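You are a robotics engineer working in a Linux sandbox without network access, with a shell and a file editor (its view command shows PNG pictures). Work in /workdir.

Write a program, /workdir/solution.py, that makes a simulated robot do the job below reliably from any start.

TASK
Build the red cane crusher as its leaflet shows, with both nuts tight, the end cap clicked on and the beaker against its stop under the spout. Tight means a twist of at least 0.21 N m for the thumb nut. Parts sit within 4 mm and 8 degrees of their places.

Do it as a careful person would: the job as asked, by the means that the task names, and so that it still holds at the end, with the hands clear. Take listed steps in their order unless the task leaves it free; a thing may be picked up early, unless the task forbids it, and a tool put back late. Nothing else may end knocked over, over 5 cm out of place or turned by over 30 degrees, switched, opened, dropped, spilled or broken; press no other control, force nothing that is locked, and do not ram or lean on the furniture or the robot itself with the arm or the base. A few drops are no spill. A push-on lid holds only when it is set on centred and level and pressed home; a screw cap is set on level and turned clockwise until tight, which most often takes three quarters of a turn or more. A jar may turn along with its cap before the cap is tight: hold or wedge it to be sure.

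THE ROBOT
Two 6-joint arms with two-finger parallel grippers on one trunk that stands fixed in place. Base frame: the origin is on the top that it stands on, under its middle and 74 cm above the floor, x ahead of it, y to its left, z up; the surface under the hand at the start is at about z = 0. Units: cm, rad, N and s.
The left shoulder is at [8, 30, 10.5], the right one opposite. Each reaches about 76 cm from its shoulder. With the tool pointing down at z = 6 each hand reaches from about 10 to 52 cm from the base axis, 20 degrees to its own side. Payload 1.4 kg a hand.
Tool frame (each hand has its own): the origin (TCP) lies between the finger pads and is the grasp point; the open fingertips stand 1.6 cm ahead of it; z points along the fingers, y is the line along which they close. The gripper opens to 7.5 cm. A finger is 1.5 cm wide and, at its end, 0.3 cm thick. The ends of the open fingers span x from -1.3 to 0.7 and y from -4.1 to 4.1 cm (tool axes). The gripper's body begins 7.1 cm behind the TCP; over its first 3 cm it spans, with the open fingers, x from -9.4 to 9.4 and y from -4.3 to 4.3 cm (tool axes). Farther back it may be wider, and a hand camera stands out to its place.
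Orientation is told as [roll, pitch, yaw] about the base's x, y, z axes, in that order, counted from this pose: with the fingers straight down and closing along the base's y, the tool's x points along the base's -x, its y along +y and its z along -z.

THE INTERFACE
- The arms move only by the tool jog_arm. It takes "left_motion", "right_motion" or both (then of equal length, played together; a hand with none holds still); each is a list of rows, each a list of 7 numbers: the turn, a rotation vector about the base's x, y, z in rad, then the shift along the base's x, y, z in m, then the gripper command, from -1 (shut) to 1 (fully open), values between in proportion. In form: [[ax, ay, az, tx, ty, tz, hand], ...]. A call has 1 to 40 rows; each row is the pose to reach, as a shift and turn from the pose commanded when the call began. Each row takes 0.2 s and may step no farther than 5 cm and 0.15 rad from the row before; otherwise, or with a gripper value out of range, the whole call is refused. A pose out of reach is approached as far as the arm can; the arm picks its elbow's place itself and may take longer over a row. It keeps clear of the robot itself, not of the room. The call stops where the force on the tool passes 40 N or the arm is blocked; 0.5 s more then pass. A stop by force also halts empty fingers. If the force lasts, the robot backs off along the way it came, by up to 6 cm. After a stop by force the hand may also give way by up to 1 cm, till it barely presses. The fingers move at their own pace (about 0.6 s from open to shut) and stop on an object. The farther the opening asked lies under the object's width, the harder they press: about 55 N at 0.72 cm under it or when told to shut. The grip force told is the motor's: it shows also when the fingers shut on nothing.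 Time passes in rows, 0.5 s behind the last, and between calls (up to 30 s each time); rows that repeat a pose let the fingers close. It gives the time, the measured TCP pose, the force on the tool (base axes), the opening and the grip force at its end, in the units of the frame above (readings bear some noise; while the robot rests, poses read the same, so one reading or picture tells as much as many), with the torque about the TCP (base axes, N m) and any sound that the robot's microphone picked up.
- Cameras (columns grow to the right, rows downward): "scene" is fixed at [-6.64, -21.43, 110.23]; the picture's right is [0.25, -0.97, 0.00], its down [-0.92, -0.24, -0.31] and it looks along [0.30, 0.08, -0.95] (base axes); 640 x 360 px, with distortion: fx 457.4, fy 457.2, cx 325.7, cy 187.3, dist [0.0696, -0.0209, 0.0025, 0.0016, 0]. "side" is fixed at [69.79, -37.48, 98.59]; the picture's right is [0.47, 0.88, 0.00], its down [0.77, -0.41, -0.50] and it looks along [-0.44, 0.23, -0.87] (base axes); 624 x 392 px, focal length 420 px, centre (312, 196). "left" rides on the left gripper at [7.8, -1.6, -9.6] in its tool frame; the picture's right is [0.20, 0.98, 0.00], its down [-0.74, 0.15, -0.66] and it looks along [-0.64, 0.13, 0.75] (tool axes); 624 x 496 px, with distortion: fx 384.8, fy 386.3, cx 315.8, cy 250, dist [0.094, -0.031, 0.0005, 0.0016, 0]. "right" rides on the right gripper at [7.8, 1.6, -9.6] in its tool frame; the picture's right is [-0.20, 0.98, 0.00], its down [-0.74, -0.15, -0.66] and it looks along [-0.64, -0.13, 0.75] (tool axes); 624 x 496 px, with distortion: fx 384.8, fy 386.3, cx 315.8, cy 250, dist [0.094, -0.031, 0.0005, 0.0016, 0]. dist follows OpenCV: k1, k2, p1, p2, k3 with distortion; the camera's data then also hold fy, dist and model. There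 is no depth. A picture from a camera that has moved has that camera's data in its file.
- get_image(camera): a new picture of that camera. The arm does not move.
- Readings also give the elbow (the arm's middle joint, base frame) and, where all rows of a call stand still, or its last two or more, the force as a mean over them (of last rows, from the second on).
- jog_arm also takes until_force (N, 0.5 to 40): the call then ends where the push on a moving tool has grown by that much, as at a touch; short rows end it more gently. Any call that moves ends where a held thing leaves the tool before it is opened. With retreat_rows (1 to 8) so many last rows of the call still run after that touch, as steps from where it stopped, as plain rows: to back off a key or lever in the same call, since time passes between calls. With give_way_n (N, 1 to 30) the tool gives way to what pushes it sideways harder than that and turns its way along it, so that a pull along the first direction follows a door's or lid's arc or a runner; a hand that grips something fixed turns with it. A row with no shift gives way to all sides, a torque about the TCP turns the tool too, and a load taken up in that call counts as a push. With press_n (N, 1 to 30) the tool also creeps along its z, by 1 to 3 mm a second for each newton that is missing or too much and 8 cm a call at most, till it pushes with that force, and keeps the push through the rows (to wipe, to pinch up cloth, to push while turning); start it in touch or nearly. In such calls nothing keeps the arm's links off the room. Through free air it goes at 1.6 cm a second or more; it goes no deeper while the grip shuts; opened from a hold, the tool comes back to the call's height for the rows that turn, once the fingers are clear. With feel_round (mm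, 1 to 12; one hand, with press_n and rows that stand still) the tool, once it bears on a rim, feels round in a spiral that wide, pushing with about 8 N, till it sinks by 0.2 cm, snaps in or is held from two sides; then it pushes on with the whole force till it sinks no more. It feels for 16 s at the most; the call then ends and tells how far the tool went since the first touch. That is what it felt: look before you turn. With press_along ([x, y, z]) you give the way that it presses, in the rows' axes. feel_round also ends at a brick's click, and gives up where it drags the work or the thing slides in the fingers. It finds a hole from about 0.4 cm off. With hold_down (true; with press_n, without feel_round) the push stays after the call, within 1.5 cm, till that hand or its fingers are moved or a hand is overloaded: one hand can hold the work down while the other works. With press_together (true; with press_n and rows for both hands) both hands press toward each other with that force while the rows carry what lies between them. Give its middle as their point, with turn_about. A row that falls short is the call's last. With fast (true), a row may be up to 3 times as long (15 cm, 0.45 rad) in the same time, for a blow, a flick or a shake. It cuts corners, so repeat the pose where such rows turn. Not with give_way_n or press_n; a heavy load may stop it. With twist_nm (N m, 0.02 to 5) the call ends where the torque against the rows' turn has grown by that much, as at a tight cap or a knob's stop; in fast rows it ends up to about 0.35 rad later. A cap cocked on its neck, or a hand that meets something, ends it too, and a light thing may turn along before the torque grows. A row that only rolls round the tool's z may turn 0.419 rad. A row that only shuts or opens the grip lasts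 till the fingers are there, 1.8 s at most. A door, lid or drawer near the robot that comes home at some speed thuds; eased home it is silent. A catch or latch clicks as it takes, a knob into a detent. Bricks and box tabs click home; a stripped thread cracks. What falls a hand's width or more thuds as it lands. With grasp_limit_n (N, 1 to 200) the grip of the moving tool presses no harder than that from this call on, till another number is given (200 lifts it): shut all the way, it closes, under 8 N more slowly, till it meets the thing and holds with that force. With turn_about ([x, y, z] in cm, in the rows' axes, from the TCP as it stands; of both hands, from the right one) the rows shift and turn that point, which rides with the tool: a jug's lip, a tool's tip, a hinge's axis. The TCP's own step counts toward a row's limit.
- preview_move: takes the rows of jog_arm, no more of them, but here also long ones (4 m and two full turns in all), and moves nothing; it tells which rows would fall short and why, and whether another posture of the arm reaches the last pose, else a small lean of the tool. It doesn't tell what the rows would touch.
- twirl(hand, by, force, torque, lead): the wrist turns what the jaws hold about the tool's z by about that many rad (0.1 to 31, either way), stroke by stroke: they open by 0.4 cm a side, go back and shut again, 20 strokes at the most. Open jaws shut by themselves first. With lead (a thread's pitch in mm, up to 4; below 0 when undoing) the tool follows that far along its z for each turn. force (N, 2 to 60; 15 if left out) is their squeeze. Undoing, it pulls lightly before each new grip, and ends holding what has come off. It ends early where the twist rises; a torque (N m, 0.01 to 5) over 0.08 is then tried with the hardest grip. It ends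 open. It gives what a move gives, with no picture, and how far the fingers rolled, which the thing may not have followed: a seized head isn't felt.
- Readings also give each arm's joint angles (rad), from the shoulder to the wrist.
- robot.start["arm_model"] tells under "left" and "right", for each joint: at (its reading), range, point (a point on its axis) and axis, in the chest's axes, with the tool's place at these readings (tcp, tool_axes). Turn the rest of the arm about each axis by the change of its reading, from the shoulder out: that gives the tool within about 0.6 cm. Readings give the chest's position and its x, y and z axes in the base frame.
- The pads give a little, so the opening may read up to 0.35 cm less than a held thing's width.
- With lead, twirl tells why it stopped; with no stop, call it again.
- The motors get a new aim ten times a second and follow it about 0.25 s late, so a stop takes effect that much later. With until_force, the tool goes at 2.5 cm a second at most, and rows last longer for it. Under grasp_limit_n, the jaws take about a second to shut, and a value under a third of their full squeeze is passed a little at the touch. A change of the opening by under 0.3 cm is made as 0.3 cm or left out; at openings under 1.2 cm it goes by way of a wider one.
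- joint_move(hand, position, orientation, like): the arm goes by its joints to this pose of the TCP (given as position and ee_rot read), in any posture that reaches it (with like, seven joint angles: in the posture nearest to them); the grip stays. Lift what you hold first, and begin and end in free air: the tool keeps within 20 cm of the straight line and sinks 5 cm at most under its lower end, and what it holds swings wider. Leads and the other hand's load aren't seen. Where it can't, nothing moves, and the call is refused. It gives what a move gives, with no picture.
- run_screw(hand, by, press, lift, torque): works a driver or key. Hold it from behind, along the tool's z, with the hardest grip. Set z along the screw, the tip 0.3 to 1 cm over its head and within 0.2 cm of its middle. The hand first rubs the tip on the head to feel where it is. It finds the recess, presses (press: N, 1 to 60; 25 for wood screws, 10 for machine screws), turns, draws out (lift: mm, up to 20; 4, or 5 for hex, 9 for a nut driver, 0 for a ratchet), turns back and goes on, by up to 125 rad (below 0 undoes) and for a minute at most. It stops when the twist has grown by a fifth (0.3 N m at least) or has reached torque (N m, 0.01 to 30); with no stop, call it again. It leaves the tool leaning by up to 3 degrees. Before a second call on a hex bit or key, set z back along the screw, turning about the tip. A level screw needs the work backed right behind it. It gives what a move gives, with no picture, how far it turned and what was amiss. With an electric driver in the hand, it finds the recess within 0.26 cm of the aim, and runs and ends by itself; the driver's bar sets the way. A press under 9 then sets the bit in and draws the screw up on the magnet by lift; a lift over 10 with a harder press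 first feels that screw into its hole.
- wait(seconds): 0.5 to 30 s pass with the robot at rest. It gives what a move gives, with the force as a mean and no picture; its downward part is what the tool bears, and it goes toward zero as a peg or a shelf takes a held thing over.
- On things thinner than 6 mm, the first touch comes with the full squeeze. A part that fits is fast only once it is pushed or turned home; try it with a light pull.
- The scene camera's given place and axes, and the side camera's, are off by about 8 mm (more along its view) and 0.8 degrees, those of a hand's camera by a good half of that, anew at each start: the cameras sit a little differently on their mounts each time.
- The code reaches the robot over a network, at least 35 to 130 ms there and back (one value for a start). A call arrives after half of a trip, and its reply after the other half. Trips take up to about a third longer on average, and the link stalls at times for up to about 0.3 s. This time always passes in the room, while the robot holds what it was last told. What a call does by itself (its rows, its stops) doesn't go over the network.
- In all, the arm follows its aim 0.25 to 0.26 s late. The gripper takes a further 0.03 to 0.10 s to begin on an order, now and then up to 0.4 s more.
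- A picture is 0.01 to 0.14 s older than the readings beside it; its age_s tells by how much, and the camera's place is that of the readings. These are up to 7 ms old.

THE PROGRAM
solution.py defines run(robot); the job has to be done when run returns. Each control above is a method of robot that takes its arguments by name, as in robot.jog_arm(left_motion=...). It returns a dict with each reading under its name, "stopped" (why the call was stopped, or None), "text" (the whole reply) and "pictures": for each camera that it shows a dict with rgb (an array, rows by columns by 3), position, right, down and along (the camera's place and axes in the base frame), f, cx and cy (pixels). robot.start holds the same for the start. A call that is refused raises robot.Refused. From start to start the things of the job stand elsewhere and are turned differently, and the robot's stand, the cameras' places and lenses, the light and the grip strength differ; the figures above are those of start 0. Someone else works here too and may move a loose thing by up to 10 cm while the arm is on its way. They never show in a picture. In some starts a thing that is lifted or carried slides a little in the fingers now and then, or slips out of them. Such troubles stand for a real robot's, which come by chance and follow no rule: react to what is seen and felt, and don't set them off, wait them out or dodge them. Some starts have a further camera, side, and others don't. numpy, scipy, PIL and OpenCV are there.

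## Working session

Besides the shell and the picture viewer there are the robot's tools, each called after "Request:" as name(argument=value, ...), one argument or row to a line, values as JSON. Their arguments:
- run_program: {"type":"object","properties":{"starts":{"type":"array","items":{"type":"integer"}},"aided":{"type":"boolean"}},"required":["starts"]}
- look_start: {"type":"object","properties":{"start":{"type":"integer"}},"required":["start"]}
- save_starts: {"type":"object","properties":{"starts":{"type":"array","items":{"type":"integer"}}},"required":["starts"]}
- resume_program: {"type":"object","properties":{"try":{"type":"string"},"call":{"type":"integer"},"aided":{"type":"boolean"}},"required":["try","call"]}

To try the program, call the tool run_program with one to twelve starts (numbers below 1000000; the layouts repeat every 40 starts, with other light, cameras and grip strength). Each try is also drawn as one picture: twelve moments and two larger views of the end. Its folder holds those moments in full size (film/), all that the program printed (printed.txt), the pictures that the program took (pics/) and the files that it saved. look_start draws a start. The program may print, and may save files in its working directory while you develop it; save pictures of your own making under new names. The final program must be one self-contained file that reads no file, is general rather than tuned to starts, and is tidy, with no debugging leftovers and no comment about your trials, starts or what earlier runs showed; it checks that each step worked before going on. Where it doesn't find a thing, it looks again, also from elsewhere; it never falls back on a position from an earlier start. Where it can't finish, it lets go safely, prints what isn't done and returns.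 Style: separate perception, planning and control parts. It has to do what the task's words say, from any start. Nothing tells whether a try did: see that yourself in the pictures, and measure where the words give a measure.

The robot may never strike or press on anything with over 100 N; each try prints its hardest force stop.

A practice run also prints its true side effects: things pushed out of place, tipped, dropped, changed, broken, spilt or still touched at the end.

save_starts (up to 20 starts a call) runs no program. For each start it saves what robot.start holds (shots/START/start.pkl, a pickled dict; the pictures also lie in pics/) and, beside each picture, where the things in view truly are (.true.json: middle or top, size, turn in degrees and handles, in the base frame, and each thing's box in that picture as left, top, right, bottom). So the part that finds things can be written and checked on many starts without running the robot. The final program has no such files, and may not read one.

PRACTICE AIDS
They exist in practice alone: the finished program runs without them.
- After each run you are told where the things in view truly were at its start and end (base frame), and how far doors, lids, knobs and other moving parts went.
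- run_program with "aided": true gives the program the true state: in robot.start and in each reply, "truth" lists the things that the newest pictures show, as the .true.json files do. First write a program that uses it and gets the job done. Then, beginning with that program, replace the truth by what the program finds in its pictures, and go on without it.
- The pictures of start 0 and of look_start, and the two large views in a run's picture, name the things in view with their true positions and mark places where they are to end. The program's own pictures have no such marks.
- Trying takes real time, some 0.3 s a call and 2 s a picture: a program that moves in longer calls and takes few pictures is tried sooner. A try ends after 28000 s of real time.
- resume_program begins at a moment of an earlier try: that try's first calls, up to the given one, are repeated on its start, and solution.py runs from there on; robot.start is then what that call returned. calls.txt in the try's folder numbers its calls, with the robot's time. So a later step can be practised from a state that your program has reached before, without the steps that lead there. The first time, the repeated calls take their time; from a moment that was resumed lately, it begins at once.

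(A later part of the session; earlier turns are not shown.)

View /workdir/tmp/a.png

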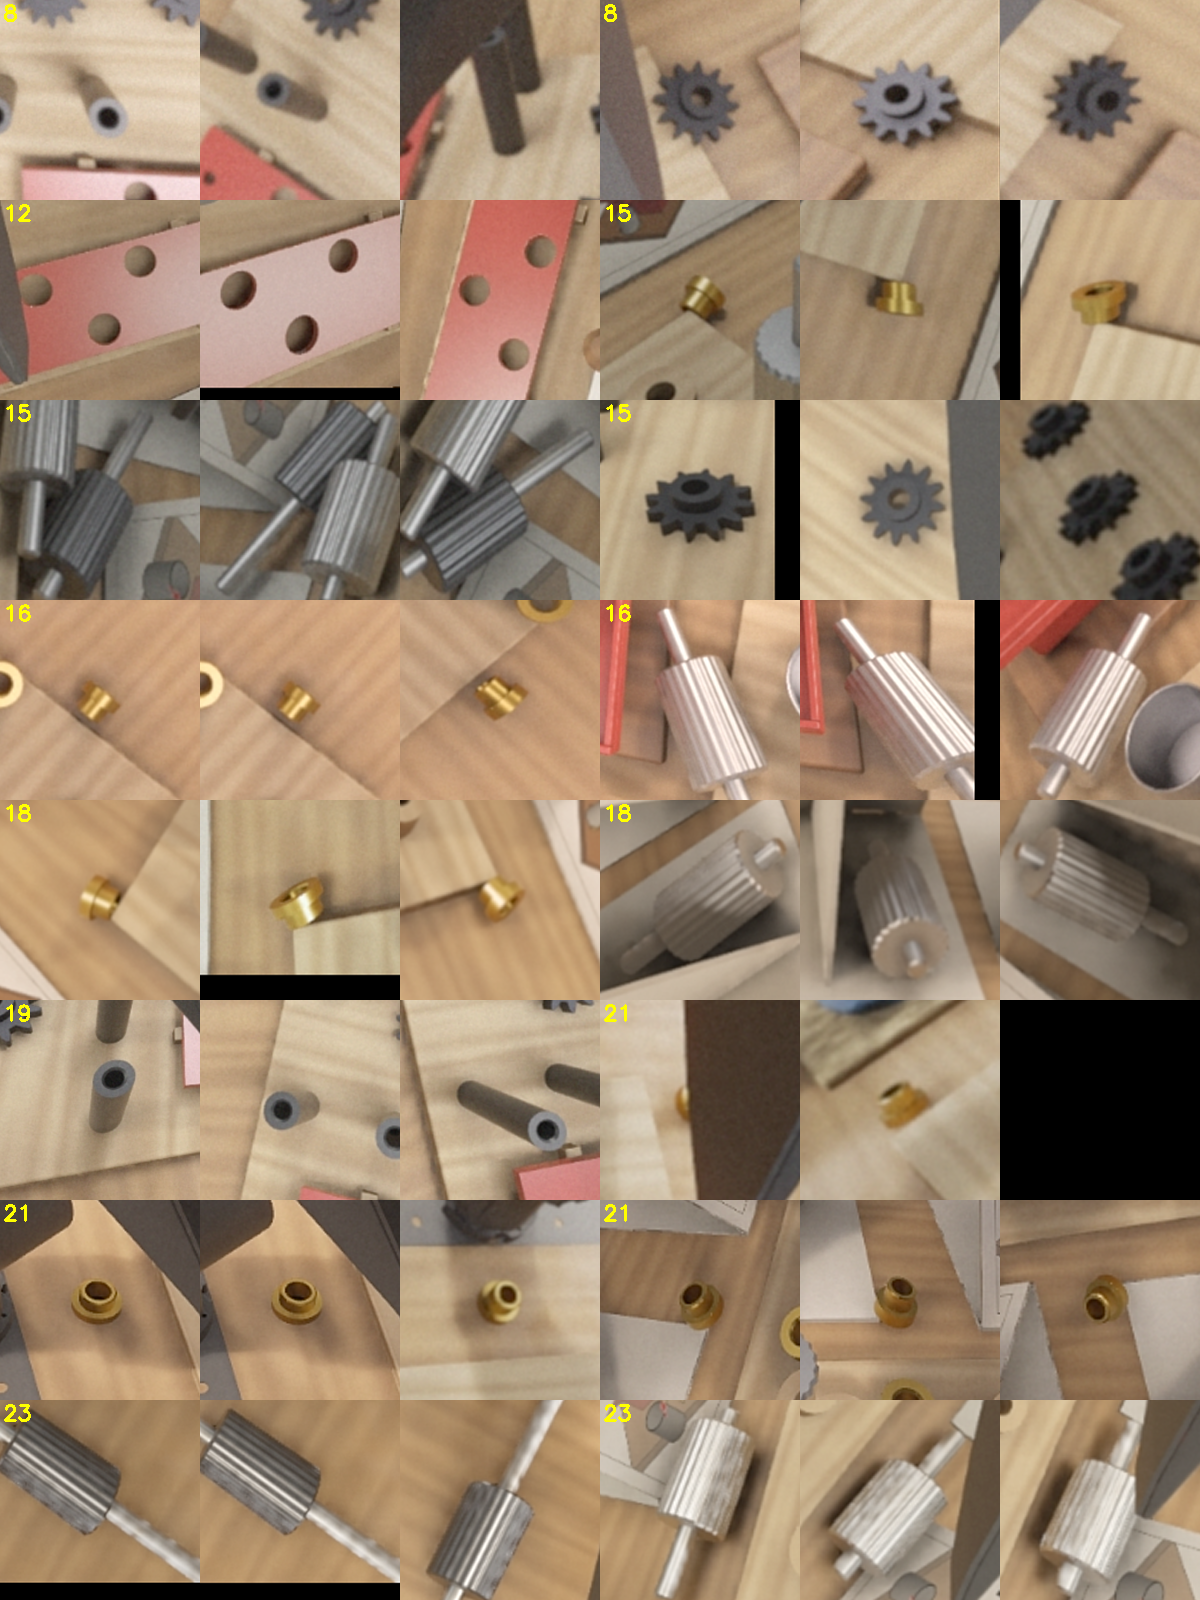

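```bash
cd /workdir && cat > tmp/d4.py <<'E'
exec(open('/workdir/tmp/t9.py').read().split("if __name__")[0])
for s in map(int,sys.argv[1:]):
    P,M,C,b=anchored(s);S=loadS(s);G=gauge(s,b);K={k.name:k for k in COUNTS}
    found=[Part(K[n],Frame(a,None)) for n,a in pickle.load(open(f'/workdir/tmp/D{s}.pkl','rb'))]
    spots,dim=spots_in(S,P,(3,b[1,3]-58),(60,b[1,3]+60));print('==',s,len(spots),'spots')
    for t in truth(s):
        if t['name'] in TN:
            k=TN[t['name']];c=carry(G,t['centre'])
            if any(p.kind is k and norm(p.middle()-c)<1.2 for p in found): continue
            near=[(i,n,np.round(x-c,1).tolist()) for i,(n,x) in enumerate(spots) if norm((x-c)[:2])<(2 if k.shape.size<3 else 4.5)]
            R=rot_about(Z,(t['yaw']-90*(t['tilt']>5))*DEG+yaw_of(G))@rot_about(Y,t['tilt']*DEG)
            scr=S.screens();V=best_views(P,c,2.,7,scr);best=[]
            for a in (np.arange(24)*15*DEG if t['tilt']>5 else [0,10*DEG,20*DEG]):
                Ra=rot_about(Z,a)@R;st=np.arange(-.6,.61,.15);e,at=seek(k.shape,pose(c-Ra@k.shape.middle,Ra),V[:4],lattice(st,st,[-.15,0,.15]),scr);best.append((e,at))
            at=max(best,key=lambda x:x[0])[1];w,f,fr=refine(k.shape,at,V,scr,doubt(6*DEG,.4),(3,3,2.5,2));tn,rim=cover(Part(k,fr),V,S.wood)
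            print(k.name,np.round(c,1),round(t['tilt']),'true fit %.2f w %.0f tint %.2f'%(f,w,tn),'d %.0f'%np.mean([norm(p.eye()-c) for p in V[:4]]),near,[(p.kind.name) for p in found if norm(p.middle()-c)<2])
E
(python3 tmp/d4.py 8 12 15 16 > tmp/o1.txt &) ; python3 tmp/d4.py 18 19 21 23; sleep 3; cat tmp/o1.txt
```

```text
== 18 76 spots
bush [44.  -2.4  1.1] 78 true fit 0.37 w 372 tint 0.75 d 41 [(18, 'brass', [-0.2, -0.2, -0.2])] []
short roll [54.1 21.7  2.4] 90 true fit 0.50 w 595 tint -0.04 d 45 [(10, 'black', [-1.9, 2.5, 3.6]), (44, 'busy', [-3.5, 2.5, 1.2]), (73, 'busy', [2.9, 1.3, 1.2])] []
== 19 86 spots
sleeve [ 27.4 -49.5   5.4] 0 true fit 0.88 w 370 tint 0.38 d 35 [(35, 'black', [1.2, 1.5, -3.1]), (40, 'grey', [0.4, -0.5, 3.2]), (70, 'busy', [1.2, 1.1, -1.8])] []
== 21 96 spots
bush [19.  40.9  0.9] 180 true fit 0.17 w 299 tint 0.25 d 55 [(45, 'brass', [0.0, 0.9, 1.4])] []
bush [13.4 28.6  0.9] 180 true fit 0.42 w 447 tint 0.48 d 42 [(31, 'brass', [0.0, -0.4, 0.0]), (87, 'busy', [-0.8, -1.6, 2.7])] []
bush [49.1 26.3  1. ] 172 true fit 0.65 w 390 tint 0.75 d 44 [(72, 'busy', [-1.3, 0.7, 2.6])] []
== 23 83 spots
long roll [ 6.4 57.2  2.2] 90 true fit 0.70 w 386 tint 0.84 d 37 [(5, 'grey', [2.6, 0.0, 0.1]), (25, 'black', [2.2, -1.6, 0.1]), (44, 'busy', [4.2, -0.8, 1.4])] ['short roll']
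short roll [47.8 36.8  2.1] 90 true fit 0.56 w 564 tint 0.49 d 43 [(1, 'grey', [-0.0, -1.9, 1.5]), (52, 'busy', [-0.8, 2.5, 1.5])] []
== 8 80 spots
sleeve [ 33.2 -42.9   5.4] 0 true fit 0.76 w 301 tint 0.20 d 41 [(70, 'busy', [0.2, -0.5, -1.8])] []
gear [ 21.3 -22.5   1.8] 21 true fit 0.39 w 872 tint 0.42 d 44 [(16, 'black', [-0.7, -0.5, -0.9]), (20, 'grey', [0.1, -0.1, 0.5]), (45, 'busy', [-0.3, -0.1, 1.8])] []
== 12 86 spots
top plate [36.1 -6.5  2.6] 0 true fit 0.91 w 1701 tint 0.58 d 39 [(55, 'busy', [-2.3, 3.1, 1.0]), (63, 'busy', [1.7, -0.5, 1.0]), (65, 'busy', [-2.7, -3.3, 1.0])] []
== 15 95 spots
bush [45.8  8.1  1. ] 71 true fit 0.30 w 364 tint 0.51 d 43 [(8, 'brass', [0.0, 0.1, -0.1])] []
long roll [50.3 24.1  2.1] 90 true fit 0.48 w 724 tint 0.35 d 44 [(29, 'black', [-2.1, -0.7, 0.2])] []
gear [ 27.8 -38.7   2.2] 0 true fit 0.41 w 867 tint 0.63 d 41 [(7, 'black', [0.0, -0.3, -1.3]), (17, 'grey', [0.0, 0.1, 0.1]), (66, 'busy', [-0.4, -0.3, 1.4])] []
== 16 103 spots
bush [35.9 27.4  1.2] 90 true fit 0.34 w 311 tint 0.44 d 39 [(13, 'brass', [-0.1, -0.3, -0.3]), (78, 'busy', [-0.5, -1.1, 2.4])] []
short roll [32.8 -3.2  3.1] 98 true fit 0.52 w 771 tint 0.65 d 37 [(7, 'grey', [0.6, 0.7, 0.5]), (58, 'busy', [-1.8, -0.9, 0.5])] []
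```

```bash
cd /workdir && python3 - <<'E'
import sys;sys.path.insert(0,'dev')
from sub import *
# ---- caches
sub('d_sight','        self.tints = self._tones = self._ridges = None\n\n    def eye','\n    def eye')
between('d_sight','    def tones(self):','    def hues(self):','''    @functools.lru_cache(12)
    def tones(self):
        """Log brightness and two log colour ratios, smoothed."""
        mix = np.array([[0.3, 0.5, 0.2], [1.3, -1.3, 0.0], [0.45, 0.45, -0.9]], np.float32)
        return cv2.GaussianBlur(cv2.transform(cv2.log(self.rgb + np.float32(22)), mix), (0, 0), 0.8)

    @functools.lru_cache(12)
    def ridges(self):
        """Each pixel's edge as a vector at twice its angle, of a length that levels off at one; with a border."""
        gx, gy = (cv2.Scharr(self.tones(), cv2.CV_32F, d, 1 - d, scale=1 / 32) for d in (1, 0))
        xx, yy, xy = (cv2.GaussianBlur(cv2.transform(a * b, np.ones((1, 3))), (0, 0), 0.7)
                      for a, b in ((gx, gx), (gy, gy), (gx, gy)))
        floor = max(0.022 ** 2, 3 * float(np.percentile((xx + yy)[::4, ::4], 30)))
        scale = floor + 0.6 * (xx + yy) + 0.6 * cv2.GaussianBlur(xx + yy, (0, 0), 2.5)
        return cv2.copyMakeBorder(cv2.merge([(xx - yy) / scale, 2 * xy / scale]), *[BORDER] * 4, cv2.BORDER_CONSTANT)

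''')
between('d_sight','        return np.log(cv2.GaussianBlur(self.rgb','def in_the_way','''        return cv2.transform(cv2.log(cv2.GaussianBlur(self.rgb, (0, 0), 1.0) + np.float32(12)), mix)


''')
between('d_sight','def seek(',None,'''def seek(shape, at, pictures, shifts, screens=(), bonus=None):
    """The shift of a pose at which a shape's edges best meet the pictures': (evidence, shifted pose). `bonus` gives
    further scores for the shifts in a picture."""
    middle, frame, total = carry(at, shape.middle), Frame(at, None), np.zeros(len(shifts))
    for picture in pictures:
        pixels = picture.project(np.r_[[middle], middle + shifts])[0]
        offsets = pixels[1:] - pixels[0]
        step = 1 if np.abs(offsets).max() < 14 else 2
        reach = int(min(np.abs(offsets).max() + 2, BORDER) / step)
        scores, weight = Outline(picture, shape, frame, screens).scores(reach, step)
        scores = (cv2.dilate(scores, None) + scores) / 2 + (bonus(at, picture, reach, step) if bonus else 0)
        total += sample(scores, (offsets / step + reach)[None])[0] - 0.2 * weight
    return total.max(), shifted(at, shifts[total.argmax()])


def refine(shape, at, pictures, screens, cov, reaches=(3, 2.5, 2)):
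    """A shape's frame settled on pictures, with the weight of its edges and their agreement. The cameras give way as
    far as they are in doubt, and are put back."""
    frame = Frame(at, cov)
    priors = {each: each.at for each in [frame] + [picture.frame for picture in pictures]}
    for part in (reaches[:2], reaches[2:]):
        outlines = [Outline(picture, shape, frame, screens) for picture in pictures]
        settle(outlines, priors, part, keep=False)
    fit, weight = agreement(outlines)
    for picture in pictures:
        picture.frame.at = priors[picture.frame]
    return weight, fit, frame


''')
sub('d_sight','''    frames = [f for f in frames if f.cov is not None]
''','''    frames = [f for f in frames if f.cov is not None]
''')
sub('e_calib','''                outlines = [Outline(picture, shape, frame) for picture in self.pictures for shape, frame, _ in marks
                            if picture.faces(carry(frame.at, shape.middle), shape.size)]
                outlines = [outline for outline in outlines if outline.share > 0.25]
            self._improve(0.5, outlines, {frame: prior for _, frame, prior in marks}, reach)''','''                outlines = sorted((Outline(picture, shape, frame) for picture in self.pictures), key=lambda o: -o.share)
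                outlines = [outline for hand in HANDS for outline in [o for o in outlines if o.picture.hand == hand][:6]]
            self._improve(0.5, [outline for outline in outlines if outline.share > 0.2], {frame: at}, reach)
        return frame.at''')
sub('e_calib','''    def anchor(self, marks, reaches):
        """Ties the fit to shapes that stand level at known heights. `marks` holds (shape, frame, prior pose)."""
''','''    def anchor(self, shape, at):
        """Ties the fit to a shape that stands level on the table, roughly in a pose. Returns its true pose."""
        frame = Frame(at, doubt([0.02 * DEG, 0.02 * DEG, 0.2], [3, 3, 0.01]))
        reaches = (20, 10, 5, 3, 3, 3, 3, 3, 3, 2.5, 2.5, 2, 2, 1.6)
''')
# ---- tints
between('f_find','def tints_of(','def overview(','''@functools.lru_cache(14)
def tints_of(picture, wood):
    """How much (0 to 255) each pixel has of each of the tints, and last whether it is clear of the robot."""
    warmth, red, light = cv2.split(picture.hues() - np.float32([*wood[HANDS.index(picture.hand)], 0]))
    small = np.clip(cv2.resize(light, None, fx=0.25, fy=0.25) * 45, 0, 255).astype(np.uint8)
    shade = cv2.resize(cv2.medianBlur(small, 31), tuple(picture.size)) / np.float32(45) - light
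    busy = cv2.blur(np.abs(light - cv2.blur(light, (9, 9))), (15, 15))
    tints = [ramp(red, 0.17, 0.32), ramp(-red, 0.07, 0.22), ramp(-warmth, 0.17, 0.33),
             ramp(shade, 0.1, 0.45) * ramp(-warmth, 0.05, 0.22), ramp(cv2.magnitude(warmth, 1.5 * red), 0.18, 0.3),
             ramp(-warmth, -0.12, 0.18), ramp(busy, 0.03, 0.07), np.ones_like(red)]
    clear = picture.clear_of_robot()
    return np.array([(tint * clear).astype(np.uint8) for tint in tints])


def cover(kind, wood, at, picture, reach=0, step=2):
    """For each shift in a picture, by how much a part's silhouette takes in more of its tint than the ring round it
    does, weighed like an edge of the ring's length."""
    hulls = [picture.project(carry(at, corners))[0] / step for corners in kind.hulls]
    low = np.concatenate(hulls).min(0) - 8 / step
    size = np.minimum(np.concatenate(hulls).max(0) + 8 / step - low, 400).astype(int) + 1
    inside = np.zeros(size[::-1], np.uint8)
    for pixels in hulls:
        cv2.fillConvexPoly(inside, cv2.convexHull(np.int32(8 * (pixels - low))), 1, shift=3)
    ring = cv2.dilate(inside, disc(6 / step)) - cv2.dilate(inside, disc(1 / step))
    *tints, clear = (cv2.warpAffine(tints_of(picture, wood)[k], np.c_[np.eye(2) / step, reach - low], size + 2 * reach)
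                     for k in [TINTS.index(tint) for tint in kind.tints[:2]] + [-1])
    (own, area), (near, rim) = ([cv2.matchTemplate(layer, zone, cv2.TM_CCORR) / 255 for layer in (np.max(tints, 0), clear)]
                                for zone in (inside, ring))
    return (own / (area + 5) - near / (rim + 5)) * rim * np.float32(step ** 2 / 25)


''')
sub('f_find','tints_of(picture, wood)[rows, columns] *','tints_of(picture, wood)[:, rows, columns].T *')
sub('f_find','''    return {hand: np.median(np.concatenate(hues), 0) for hand, hues in found.items()}''','''    return tuple(tuple(np.median(np.concatenate(found.get(hand) or found[OTHER[hand]]), 0)) for hand in HANDS)''')
sub('f_find','    wood: dict\n','    wood: tuple\n')
between('f_find','def refine(','def find_fixtures','')
between('f_find','    def levels(self','def best_views','''    def floors(self, below):
        """The boxes, lower than a height, on whose tops parts may lie."""
        boxes = [solid.moved(frame.at) for shape, frame in self.boards for solid in shape.rough if not solid.round]
        boxes += [shape.rough[1].moved(frame.at) for shape, frame in self.stands] + self.base.solids()[:3:2]
        boxes += [part.solids()[0] for part in self.parts if part.kind is PLATE]
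        return [box for box in boxes if box.at[2, 3] + box.half[2] < below]

    def ground(self, points, below=2.5):
        """The heights of the surfaces under points."""
        heights = np.zeros(np.shape(points)[:-1])
        for box in self.floors(below):
            over = np.all(np.abs(carry(inverse(box.at), points)[..., :2]) < box.half[:2], -1)
            heights = np.maximum(heights, over * (box.at[2, 3] + box.half[2]))
        return heights

    def levels(self, point, within, below=2.5):
        """The heights of the surfaces near a point."""
        around = heading(np.arange(24) * np.pi / 12) * np.linspace(0, within, 5)[:, None, None]
        return np.unique(self.ground(point + around.reshape(-1, 3), below).round(2))


def grounded(scene, kind, at):
    """A part's pose, set on the level under it if it nearly stands there."""
    if abs(at[2, 2]) > np.cos(4.5 * DEG):
        at = turn_about(carry(at, kind.shape.middle), rot_onto(at[:3, 2], np.sign(at[2, 2]) * Z)) @ at
    corners = carry(at, kind.corners)
    lowest = corners[corners[:, 2] < corners[:, 2].min() + 0.05].mean(0)
    gap = min(corners[:, 2].min() - scene.levels(lowest, 6.0 if kind is PLATE else 1.5, lowest[2] + 0.5), key=abs)
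    return shifted(at, -gap * Z) if abs(gap) < 0.35 else at


''')
between('f_find','def guesses(',None,'''def guesses(scene, kind, spot, upright):
    """Poses in which a kind may lie at a spot, each with the shifts over which to seek it."""
    below = spot[2] + 0.3 if kind.shape.size < 3 else 2.5
    for tilt in kind.rests:
        flat = tilt % 180 == 0
        if upright == (flat and kind.fold != 1):
            axes = rot_about(X, tilt * DEG)
            extent = norm(((kind.corners - kind.shape.middle) @ axes.T)[:, :2]).max()
            span = 1.0 if extent < 1.8 else 1.6 if extent < 3.9 else 4.5
            steps = np.arange(-span, span + 0.01, 0.1 if span < 1.5 else 0.16)
            shifts = lattice(steps, steps, [0] if upright else scene.levels(spot, extent, below))
            if upright:
                shifts[:, 2] = scene.ground(spot + shifts, below)
            level = shifts[:, 2].mean()
            count = 1 if upright else int(9 * extent ** 0.85 * (1 if flat else min(1, abs(tilt) / 60)))
            for angle, own in lattice(np.arange(count) * 2 * np.pi / count, np.arange(3 if kind.fold > 1 else 1)):
                turned = rot_about(Z, angle) @ axes @ rot_about(Z, own * 10 * DEG)
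                yield tilt, kind.resting(turned, spot, level), shifts - level * Z


def polish(shape, at, pictures, screens, bonus):
    """A better pose near a rough one, sought by turning the shape about one axis after the other."""
    shifts, step = lattice(*[np.arange(-0.6, 0.61, 0.1)] * 3), min(0.7 / shape.size, 0.2)
    for axis, turns in ((Z, (-1, 0, 1)), (None, (-2, -1, 0, 1, 2)), (Z, (-0.5, 0, 0.5))):
        axis = unit(np.cross(Z, at[:3, 2] + 0.01 * X)) if axis is None else axis
        turned = [turn_about(carry(at, shape.middle), rot(axis * turn * step)) @ at for turn in turns]
        at = max((seek(shape, each, pictures, shifts, screens, bonus) for each in turned), key=lambda f: f[0])[1]
    return at


@dataclass
class Match:
    """A part that may lie somewhere: the evidence for it, and how well it agrees with the pictures."""
    evidence: float = -np.inf
    fit: float = 0.0
    part: Part = None


def identify(scene, pictures, spot, kinds, upright):
    """The best match of the kinds, upright or else, with what lies at a spot."""
    screens, best = [solid for solid in scene.screens() if solid.distance(spot) < 22], Match()
    views = best_views(pictures, spot, 2.0, 5, screens)
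    bonuses = {kind: functools.partial(cover, kind, scene.wood) for kind in kinds}
    tried = [(*seek(kind.shape, at, views[:3 if kind.shape.size < 3 else 2], shifts, screens, bonuses[kind]), kind, tilt)
             for kind in kinds if len(views) > 1 for tilt, at, shifts in guesses(scene, kind, spot, upright)]
    chosen = []
    for _, at, kind, tilt in sorted(tried, key=lambda entry: -entry[0]):
        if len(chosen) < (3 if upright else 5) and chosen.count((kind, tilt)) < 2:
            chosen.append((kind, tilt))
            if not upright:
                at = polish(kind.shape, at, views[:3], screens, bonuses[kind])
            cov = doubt(3 * DEG, [0.4, 0.4, 0.1]) if upright else doubt(6 * DEG, 0.4)
            weight, fit, frame = refine(kind.shape, at, views, screens, cov, (3, 3, 2.5, 2))
            tinted = sum(bonuses[kind](frame.at, picture, 1).max() for picture in views)
            evidence = (fit - 0.4) * weight + 0.7 * tinted
            if evidence > best.evidence:
                best = Match(evidence, fit + 0.7 * tinted / (weight + 20), Part(kind, frame))
    return best


def spots_in(scene, pictures, low, high, on_crusher=False):
    """Places that have a part's tint, the clearest first, as (tint, point); and the places that are seen badly."""
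    chart, spots = Chart(low, high, 0.4), []
    levels = (0.9, 2.3, 3.6, 6.0, 8.8) + (17.9,) * on_crusher
    tints, seen = overview(pictures, scene.wood, chart, levels, scene.screens(scene.parts))
    solids = [s for s in scene.solids(scene.parts) + TRUNK[:-1] if s.at[2, 3] + s.half[2] > 2.3]
    walls = [(inverse(frame.at), abs(yaw_of(frame.at)) < 1) for _, frame in scene.stands]

    def open_at(points, under):
        free = np.min([solid.distance(points) for solid in solids], 0) > 0.6
        for wall, facing in walls:
            local = carry(wall, points)
            free &= (np.abs(local[..., 1]) > 22) | (local[..., 0] < 0 if facing else local[..., 0] > 18 - under)
        return free

    def blurred(tint, picked, blur):
        return np.array([cv2.GaussianBlur(tints[tint][k] * ramp(seen[k], 0, 0.8), (0, 0), blur / chart.pitch)
                         for k in picked])

    for place, value in chart.peaks(blurred("odd", (2, 3, 4), 0.5).prod(0) ** (1 / 3), 0.3, 2.0):
        spots += [(0.8 * value, "tall", np.r_[place, 6.0])] * bool(open_at(np.r_[place, 6.0], 0))
    higher = [(tint, (k,), 0.3, 0.5, 1.6) for tint in ("brass", "black") for k in (4, 5)] * on_crusher
    for tint, picked, least, blur, apart in [("brass", (0, 1), 0.12, 0.5, 1.6), ("black", (0, 1), 0.2, 0.7, 1.6),
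                                             ("red", (1,), 0.35, 2.0, 6), ("grey", (1, 2), 0.25, 0.9, 2.5),
                                             ("busy", (2,), 0.4, 1.0, 2.5)] + higher:
        maps = blurred(tint, picked, blur)
        for place, value in chart.peaks(maps.max(0), least, apart):
            point = np.r_[place, levels[picked[np.argmax([chart.read(values, place) for values in maps])]]]
            if open_at(point, 0 if tint == "grey" else 11) and (point[2] < 5 or point[2] - scene.ground(point, point[2]) < 1):
                if tint == "red":
                    zone = [(middle - 8, middle + 8) for middle in place]
                    point[:2] = find_rectangle(chart, maps[0], (10, 3), np.arange(0, 180, 10) * DEG, *zone)[1][:2, 3]
                spots.append((value * (0.4 if tint == "busy" else 1), tint, point))
    dim = chart.points(2.3)[::5, ::5][seen[1, ::5, ::5] < 1.0]
    return [spot[1:] for spot in sorted(spots, key=lambda spot: -spot[0])], dim[open_at(dim, 6)]


def kinds_at(scene, tint, spot):
    """The missing kinds that may lie at a spot which no known part takes up."""
    if any(solid.distance(spot) < 0.9 for part in scene.parts for solid in part.solids()):
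        return []
    return [kind for kind in scene.missing() if tint in kind.tints]


def accept(scene, match, least):
    """Adds a match's part to the scene if it agrees well enough and has room there."""
    part = match.part
    if (match.fit > least and match.evidence > 20 and part.kind in scene.missing()
            and all(solid.distance(part.middle()) > 0.5 for other in scene.parts for solid in other.solids())):
        part.frame = Frame(grounded(scene, part.kind, part.frame.at), doubt(3 * DEG, 0.2))
        scene.parts.append(part)
        log("ok", part.kind.name, part.middle(), round(match.evidence), match.fit, round(np.arccos(part.frame.at[2, 2]) / DEG))
        return True
    return False


''')
sub('c_shape','("grey", "black", "busy"), (0, 90)','("grey", "black", "busy", "tall"), (0, 90)')
sub('c_shape','Shape([tube(0.94, 0, 8.3, 0.55)]), ("black",)','Shape([tube(0.94, 0, 8.3, 0.55)]), ("black", "grey", "tall")')
sub('f_find','for k in [TINTS.index(tint) for tint in kind.tints[:2]] + [-1])','for k in [TINTS.index(tint) for tint in kind.tints[:2]] + [-1])')
sub('c_shape','("black",), (0, 180, 24, 150)','("black", "grey"), (0, 180, 24, 150)')
sub('k_work','''            if self.sighted(part, [drive.picture(hand)], span) < 0.5:''','''            if self.sighted(part, drive.picture(hand), span) < 0.5:''')
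sub('k_work','''    def sighted(self, part, pictures, span):
        """Corrects a loose part's pose by fresh pictures. Tells how well it then agrees with them."""
        shape, screens = part.kind.shape, self.scene.screens([part])
''','''    def sighted(self, part, picture, span):
        """Corrects a loose part's pose by a fresh picture. Tells how well it then agrees with it."""
        shape, screens, picture.frame.cov = part.kind.shape, self.scene.screens([part]), None
''')
sub('k_work','pictures[-1:], lattice','[picture], lattice');sub('k_work','refine(shape, at, pictures, screens','refine(shape, at, [picture], screens')
sub('dev/devrun.py',"S=Scene(Part(BASE,Frame(d['base'],None)),d['wood'])","S=Scene(Part(BASE,Frame(d['base'],None)),d['wood'] if isinstance(d['wood'],tuple) else tuple(tuple(d['wood'][h]) for h in HANDS))")
E
cat > tmp/d5.py <<'E'
exec(open('/workdir/tmp/t9.py').read().split("if __name__")[0])
for s in map(int,sys.argv[1:]):
    P,M,C,b=anchored(s);S=loadS(s);S.wood=wood_hues(P);t=time.process_time();lf=open(f'/workdir/tmp/L{s}.txt','w');log=lambda *a:print(*a,file=lf,flush=True)
    for p in P: p.frame.cov=None
    spots,dim=spots_in(S,P,(3,b[1,3]-58),(60,b[1,3]+62));n=0
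    for tint,x in spots:
        k=kinds_at(S,tint,x)
        if k and tint!='busy': m=identify(S,P,x,k,tint!='red');n+=1;accept(S,m,.85) or log('no',tint,x,m.part and m.part.kind.name,round(m.evidence,0),round(m.fit,2))
    left=[(tint,x) for tint,x in spots if kinds_at(S,tint,x)]
    print(s,'%.0fs'%(time.process_time()-t),n,report(s,S,b),len(dim),'\n    ',len(left),' '.join('%s(%.0f,%.0f,%.0f)'%(t[:2],*x) for t,x in left[:16]),flush=True)
E
(python3 tmp/d5.py 3 8 12 15 16 18 > tmp/o1.txt 2>&1 &) ; python3 tmp/d5.py 19 21 23 30 34 37 > tmp/o2.txt 2>&1; sleep 8; cat tmp/o1.txt tmp/o2.txt
```

```text
/workdir/tmp/all.py:1399: RuntimeWarning: invalid value encountered in arccos
  log("ok", part.kind.name, part.middle(), round(match.evidence), match.fit, round(np.arccos(part.frame.at[2, 2]) / DEG))
Traceback (most recent call last):
  File "/workdir/tmp/d5.py", line 8, in <module>
    if k and tint!='busy': m=identify(S,P,x,k,tint!='red');n+=1;accept(S,m,.85) or log('no',tint,x,m.part and m.part.kind.name,round(m.evidence,0),round(m.fit,2))
                                                                ~~~~~~^^^^^^^^^
  File "/workdir/tmp/all.py", line 1399, in accept
    log("ok", part.kind.name, part.middle(), round(match.evidence), match.fit, round(np.arccos(part.frame.at[2, 2]) / DEG))
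                                                                               ~~~~~^^^^^^^^^^^^^^^^^^^^^^^^^^^^^^^^^^^^^^
ValueError: cannot convert float NaN to integer
/workdir/tmp/all.py:1399: RuntimeWarning: invalid value encountered in arccos
  log("ok", part.kind.name, part.middle(), round(match.evidence), match.fit, round(np.arccos(part.frame.at[2, 2]) / DEG))
Traceback (most recent call last):
  File "/workdir/tmp/d5.py", line 8, in <module>
    if k and tint!='busy': m=identify(S,P,x,k,tint!='red');n+=1;accept(S,m,.85) or log('no',tint,x,m.part and m.part.kind.name,round(m.evidence,0),round(m.fit,2))
                                                                ~~~~~~^^^^^^^^^
  File "/workdir/tmp/all.py", line 1399, in accept
    log("ok", part.kind.name, part.middle(), round(match.evidence), match.fit, round(np.arccos(part.frame.at[2, 2]) / DEG))
                                                                               ~~~~~^^^^^^^^^^^^^^^^^^^^^^^^^^^^^^^^^^^^^^
ValueError: cannot convert float NaN to integer
```

```bash
cd /workdir && sed -i 's/round(np.arccos(part.frame.at\[2, 2\]) \/ DEG))/round(np.arccos(0.999999 * part.frame.at[2, 2]) \/ DEG))/' src/f_find.py && sed -i 's/np.arccos(p.frame.at\[2,2\])/np.arccos(.999999*p.frame.at[2,2])/g' tmp/t9.py && (python3 tmp/d5.py 3 8 12 15 16 18 > tmp/o1.txt 2>&1 &) ; sleep 1; python3 tmp/d5.py 19 21 23 30 34 37 > tmp/o2.txt 2>&1; sleep 8; cat tmp/o1.txt tmp/o2.txt | cut -c1-420
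```

```text
3 17s 82 ['brass bush@[41.1, 32.7, 2.2]/71: 17.8,0', 'long roll@[47.5, 35.2, 2.2]/90: 99.0,0', 'short roll@[29.7, 39.3, 6.9]/0: 18.1,0', 'gear@[27.9, -33.8, 2.2]/0: 99.0,0', 'gear@[27.0, -26.5, 2.2]/0: 99.0,0'] missing ['bush', 'long roll', 'short roll', 'thumb nut', 'gear', 'crank'] [] 84 
     86 gr(7,-22,2) bl(27,-43,1) gr(8,39,4) gr(8,25,2) gr(48,22,4) gr(48,31,4) bl(27,-34,1) br(41,33,2) bl(27,-26,2) gr(27,-42,2) gr(28,-34,2) gr(27,-26,2) ta(39,-21,6) ta(27,5,6) ta(9,39,6) ta(9,-23,6)
8 16s 86 ['short roll@[32.8, 33.3, 6.9]/0: 99.0,0', 'short roll@[33.7, 7.4, 2.2]/91: 99.0,0', 'spacer sleeve@[33.5, -42.7, 5.4]/0: 5.9,0', 'gear@[21.5, -22.3, 1.8]/21: 99.0,0', 'gear@[27.0, -36.5, 2.2]/0: 99.0,0'] missing ['short roll', 'sleeve', 'gear', 'crank'] [] 127 
     95 gr(36,7,2) gr(8,23,2) bl(26,-46,2) bl(57,35,1) bl(55,35,1) bl(26,-37,2) gr(7,-23,2) ta(39,-31,6) ta(28,-7,6) ta(28,-11,6) ta(39,-38,6) ta(39,-44,6) bl(21,-23,1) ta(56,25,6) gr(27,-45,2) ta(9,22,6)
12 18s 90 ['brass bush@[14.3, 54.4, 2.1]/0: 7.3,0', 'brass bush@[21.7, 76.5, 0.9]/180: 12.9,0', 'brass bush@[18.3, 62.1, 2.1]/0: 6.3,0', 'long roll@[42.4, 41.5, 2.1]/90: 99.0,0', 'short roll@[23.8, 61.5, 6.9]/0: 99.0,0', 'short roll@[28.4, 47.4, 6.9]/0: 99.0,0', 'gear@[37.9, 8.0, 1.9]/23: 99.0,0', 'gear@[21.7, -4.1, 2.2]/0: 99.0,0'] missing ['bush', 'long roll', 'short roll', 'gear', 'crank'] [] 51 
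     99 gr(8,23,2) gr(8,-22,2) bl(39,8,1) gr(8,35,2) bl(23,-4,1) bl(12,-17,2) gr(22,-4,2) gr(38,8,2) gr(13,-17,2) ta(34,89,6) bl(49,71,1) gr(13,-24,4) ta(9,23,6) ta(35,-1,6) br(23,76,1) ta(21,28,6)
15 19s 93 ['brass bush@[31.3, 42.0, 0.9]/180: 6.7,0', 'brass bush@[45.2, 8.6, 1.0]/71: 23.8,0', 'long roll@[49.6, 24.6, 2.1]/90: 99.0,0', 'short roll@[44.9, 25.8, 3.3]/90: 99.0,0', 'short roll@[33.2, 12.6, 6.9]/0: 99.0,0', 'spacer sleeve@[33.6, -49.1, 5.4]/0: 5.9,0', 'gear@[28.2, -28.3, 2.2]/0: 99.0,0', 'gear@[27.6, -38.4, 2.2]/0: 99.0,0'] missing ['bush', 'long roll', 'short roll', 'sleeve', 'gear', 'crank', 'end ca
     109 gr(49,22,4) gr(46,27,4) gr(8,21,2) gr(7,-21,2) gr(9,25,2) bl(28,-39,1) br(46,8,1) gr(4,-36,4) bl(25,-51,2) bl(28,-29,1) gr(9,34,4) gr(29,-29,2) gr(28,-39,2) gr(26,-51,2) ta(40,-39,6) ta(3,-37,6)
16 24s 97 ['brass bush@[35.4, 27.3, 1.2]/90: 6.0,0', 'long roll@[17.0, 6.7, 8.4]/0: 99.0,0', 'short roll@[29.5, 8.5, 3.3]/90: 99.0,0', 'short roll@[32.2, -3.3, 3.1]/98: 99.0,0', 'gear@[27.6, -41.0, 2.2]/0: 99.0,0', 'gear@[28.0, -49.5, 2.2]/0: 99.0,0'] missing ['bush', 'long roll', 'short roll', 'thumb nut', 'gear', 'crank'] [] 93 
     109 gr(7,-22,2) gr(50,-12,4) gr(32,9,4) gr(8,22,2) bl(58,24,1) gr(33,-3,4) gr(50,-1,4) gr(51,-29,4) bl(29,-58,2) gr(50,7,4) bl(28,-50,1) br(36,27,1) br(17,-49,2) gr(29,-57,2) bl(27,-40,2) gr(3,-37,2)
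18 17s 70 ['brass bush@[19.2, 19.3, 2.1]/0: 5.1,0', 'brass bush@[44.5, -1.5, 1.1]/78: 18.1,0', 'short roll@[54.1, 22.8, 2.4]/90: 99.0,0', 'short roll@[20.3, 11.3, 6.9]/0: 99.0,0', 'gear@[39.3, -33.0, 1.9]/21: 99.0,0', 'gear@[25.6, -53.1, 2.2]/0: 99.0,0'] missing ['bush', 'short roll', 'gear', 'crank'] [] 116 
     80 gr(5,-23,2) bl(17,-62,2) gr(50,4,4) gr(51,14,4) bl(24,-53,2) bl(39,-34,1) gr(49,-8,4) gr(14,40,4) gr(8,22,2) gr(38,-34,2) gr(4,22,2) gr(17,-62,2) gr(5,-39,2) gr(24,-53,2) br(44,-3,1) ta(36,-54,6)
19 18s 87 ['brass bush@[40.6, 41.9, 0.9]/180: 14.5,0', 'brass bush@[42.7, 8.5, 1.1]/75: 23.0,0', 'long roll@[48.9, 24.2, 2.1]/94: 99.0,0', 'short roll@[26.6, 21.2, 6.9]/0: 99.0,0', 'short roll@[35.1, 13.9, 6.9]/0: 99.0,0', 'gear@[42.9, -26.2, 2.0]/27: 99.0,0', 'gear@[24.3, -40.5, 2.2]/0: 99.0,0'] missing ['bush', 'long roll', 'short roll', 'gear', 'crank'] [] 146 
     96 gr(6,-24,2) gr(49,24,4) gr(7,23,4) gr(9,35,4) gr(49,2,4) gr(50,13,4) bl(42,-27,1) bl(24,-41,1) bl(57,-34,1) gr(42,-27,2) gr(27,-23,2) ta(29,-5,6) br(43,8,1) bl(28,-24,2) br(40,41,1) ta(38,-34,6)
21 18s 84 ['juice beaker@[42.1, 18.6, 3.6]/0: 99.0,0', 'brass bush@[18.7, 41.5, 0.9]/180: 23.2,0', 'brass bush@[13.3, 29.1, 0.9]/180: 12.1,0', 'brass bush@[17.9, 10.0, 2.1]/0: 8.4,0', 'brass bush@[49.1, 27.4, 1.0]/172: 8.3,0', 'long roll@[39.8, 9.7, 8.4]/0: 99.0,0', 'short roll@[31.0, 21.0, 6.9]/0: 99.0,0', 'short roll@[37.8, 35.9, 6.9]/0: 99.0,0', 'gear@[17.6, -24.1, 1.9]/22: 99.0,0', 'gear@[26.0, -39.0, 2.2]/0: 99.
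     104 gr(7,22,2) gr(6,-22,2) gr(6,-39,4) bl(53,34,1) br(49,27,1) bl(26,-40,1) gr(17,-25,2) gr(25,-40,2) bl(25,-50,2) gr(13,47,4) gr(10,34,4) ta(28,-7,6) gr(47,19,4) ta(37,-43,6) gr(47,11,4) ta(36,-48,6)
23 17s 76 ['brass bush@[28.5, 20.4, 0.9]/180: 22.9,0', 'brass bush@[37.7, 23.2, 1.2]/90: 20.1,0', 'long roll@[7.1, 57.3, 2.2]/90: 99.0,0', 'short roll@[19.2, 23.6, 5.7]/0: 99.0,0', 'short roll@[48.5, 36.8, 2.1]/90: 99.0,0', 'gear@[28.2, -10.0, 2.2]/0: 99.0,0', 'gear@[28.2, -18.5, 2.2]/0: 99.0,0'] missing ['bush', 'long roll', 'short roll', 'gear', 'crank'] ['end cap/180'] 70 
     85 gr(48,35,4) gr(6,22,2) gr(7,-22,2) gr(9,57,2) gr(49,11,4) gr(6,38,2) bl(27,-10,2) bl(25,-26,2) bl(28,-18,2) gr(49,25,4) gr(27,-10,2) br(37,23,1) gr(25,-26,2) gr(13,-30,4) gr(27,-18,2) ta(9,56,6)
30 20s 98 ['long roll@[30.3, 57.4, 2.2]/90: 99.0,0', 'short roll@[43.0, 45.5, 6.9]/0: 99.0,0', 'short roll@[8.7, 48.6, 2.2]/90: 99.0,0', 'gear@[24.7, -14.6, 2.1]/28: 99.0,0', 'gear@[24.6, -28.1, 2.2]/0: 99.0,0'] missing ['long roll', 'short roll', 'thumb nut', 'gear', 'crank'] [] 105 
     113 gr(7,-22,2) gr(4,39,4) gr(7,24,2) gr(8,49,2) gr(29,56,2) bl(25,-27,2) gr(49,25,4) bl(17,-14,1) bl(24,-15,2) gr(24,-15,2) gr(17,-14,2) gr(3,22,2) gr(24,-28,2) ta(5,40,6) ta(8,66,6) ta(25,4,6)
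34 21s 92 ['brass bush@[20.9, 22.9, 2.1]/0: 8.6,0', 'long roll@[33.8, 33.1, 3.3]/90: 99.0,0', 'short roll@[35.1, 41.4, 2.5]/104: 99.0,0', 'short roll@[42.5, 10.6, 6.9]/0: 99.0,0', 'spacer sleeve@[33.0, -43.0, 5.4]/0: 5.9,0', 'gear@[19.6, -51.4, 2.2]/0: 99.0,0', 'gear@[26.3, -37.0, 2.2]/0: 99.0,0'] missing ['bush', 'long roll', 'short roll', 'sleeve', 'thumb nut', 'gear', 'crank'] [] 92 
     103 gr(5,-23,2) bl(19,-51,2) gr(35,41,4) gr(35,31,4) bl(26,-37,2) bl(56,35,1) gr(7,24,2) bl(54,38,1) br(19,-24,2) bl(25,-28,1) bl(51,-56,1) ta(37,-32,6) ta(37,-38,6) ta(37,-44,6) gr(47,14,4) ta(11,55,6)
37 20s 91 ['juice beaker@[28.0, 38.2, 3.2]/25: 99.0,0', 'short roll@[16.0, 60.5, 5.7]/0: 99.0,0', 'short roll@[34.1, 76.0, 2.2]/90: 99.0,0', 'gear@[26.8, 4.7, 2.2]/0: 99.0,0', 'gear@[27.4, -6.8, 2.2]/0: 99.0,0'] missing ['short roll', 'thumb nut', 'gear', 'crank', 'beaker'] [] 59 
     107 gr(7,-21,4) gr(7,22,2) bl(51,-25,2) bl(27,-6,1) gr(29,84,4) bl(57,64,2) gr(27,37,4) bl(22,-21,1) bl(26,4,2) gr(6,38,4) gr(26,-7,2) gr(22,-21,2) br(15,2,1) gr(26,4,2) ta(7,-20,6) bl(29,84,2)
```

```bash
cd /workdir && for s in 3 16 21; do echo == $s; grep "^ok" tmp/L$s.txt | awk '{print $2, $(NF-2), substr($(NF-1),1,4)}' | tr '\n' ';'; echo; grep "^no" tmp/L$s.txt | grep -v None | sed -e 's/  */ /g;s/\[ /[/g;s/ \]/]/g' | awk '{print $(NF-1), $0}' | sort -rn | head -16 | cut -d' ' -f3- ; done
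```

```text
== 3
thumb 228 1.21;top 714 1.07;beaker 330 0.92;bush 164 1.00;bush 164 0.94;bush 140 0.91;bush 190 0.96;end 74 1.11;bush 219 1.06;short 262 0.91;sleeve 193 1.06;sleeve 172 1.13;
black [27. -34.28 0.9] gear 292.0 0.75
grey [27.8 -33.88 2.3] gear 268.0 0.73
grey [30.2 38.52 3.6] short roll 261.0 0.85
tall [29.8 38.92 6.] short roll 260.0 0.84
grey [27. -26.28 2.3] gear 252.0 0.74
black [26.6 -25.88 2.3] gear 252.0 0.74
grey [27.4 -42.28 2.3] gear 97.0 0.57
black [27.4 -42.68 0.9] gear 25.0 0.44
brass [41. 32.92 2.3] bush 22.0 0.47
black [9. 20.12 2.3] sleeve 14.0 0.61
grey [8.2 38.52 3.6] long roll 4.0 0.39
tall [10.2 34.12 6.] sleeve 3.0 0.42
black [7.4 39.32 2.3] long roll 1.0 0.38
tall [8.6 39.32 6.] long roll 0.0 0.37
grey [48.2 30.52 3.6] gear -2.0 0.38
grey [8.2 24.92 2.3] short roll -4.0 0.3
== 16
thumb 156 1.09;bush 162 0.99;bush 151 0.89;beaker 321 0.89;top 698 1.04;bush 196 0.88;end 121 1.12;bush 167 1.00;bush 192 1.06;sleeve 160 0.95;sleeve 174 1.01;
black [17.8 7.06 2.3] long roll 262.0 0.82
grey [17. 5.86 3.6] long roll 254.0 0.81
tall [17. 6.26 6.] long roll 240.0 0.8
black [28.2 -49.74 0.9] gear 211.0 0.64
grey [28.6 -57.34 2.3] gear 201.0 0.66
black [29. -58.14 2.3] gear 201.0 0.66
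grey [27.8 -40.54 2.3] gear 153.0 0.6
black [27.4 -40.14 2.3] gear 150.0 0.6
grey [28.2 -48.94 2.3] gear 138.0 0.58
brass [35.8 27.06 0.9] bush 40.0 0.54
grey [51. -28.54 3.6] beaker 33.0 0.47
brass [17. -49.34 2.3] bush 32.0 0.51
tall [8.6 21.06 6.] sleeve 5.0 0.41
black [8.2 21.46 0.9] sleeve 5.0 0.41
grey [7.8 22.26 2.3] beaker 4.0 0.4
black [3.8 21.06 0.9] short roll 2.0 0.38
== 21
thumb 143 1.12;thumb 154 1.12;top 850 1.13;bush 157 0.97;bush 208 1.09;end 76 1.14;sleeve 196 1.08;sleeve 213 1.07;
black [25.8 -39.78 0.9] gear 244.0 0.69
tall [38.6 34.62 6.] short roll 220.0 0.84
grey [39.4 33.82 3.6] short roll 220.0 0.84
grey [25. -39.78 2.3] gear 219.0 0.66
grey [23.8 -49.78 2.3] gear 174.0 0.62
black [24.6 -49.78 2.3] gear 174.0 0.62
grey [31. 21.02 3.6] short roll 166.0 0.79
tall [31.4 21.02 6.] short roll 148.0 0.72
black [31. 21.02 2.3] short roll 137.0 0.77
brass [49. 26.62 0.9] bush 129.0 0.84
brass [18.2 9.82 2.3] bush 127.0 0.84
black [30.2 -51.38 2.3] sleeve 110.0 0.78
brass [19. 41.82 2.3] bush 49.0 0.6
brass [13.4 28.22 0.9] bush 38.0 0.51
black [53. 34.22 0.9] end cap 21.0 0.52
tall [7.8 -38.58 6.] short roll -1.0 0.36
```

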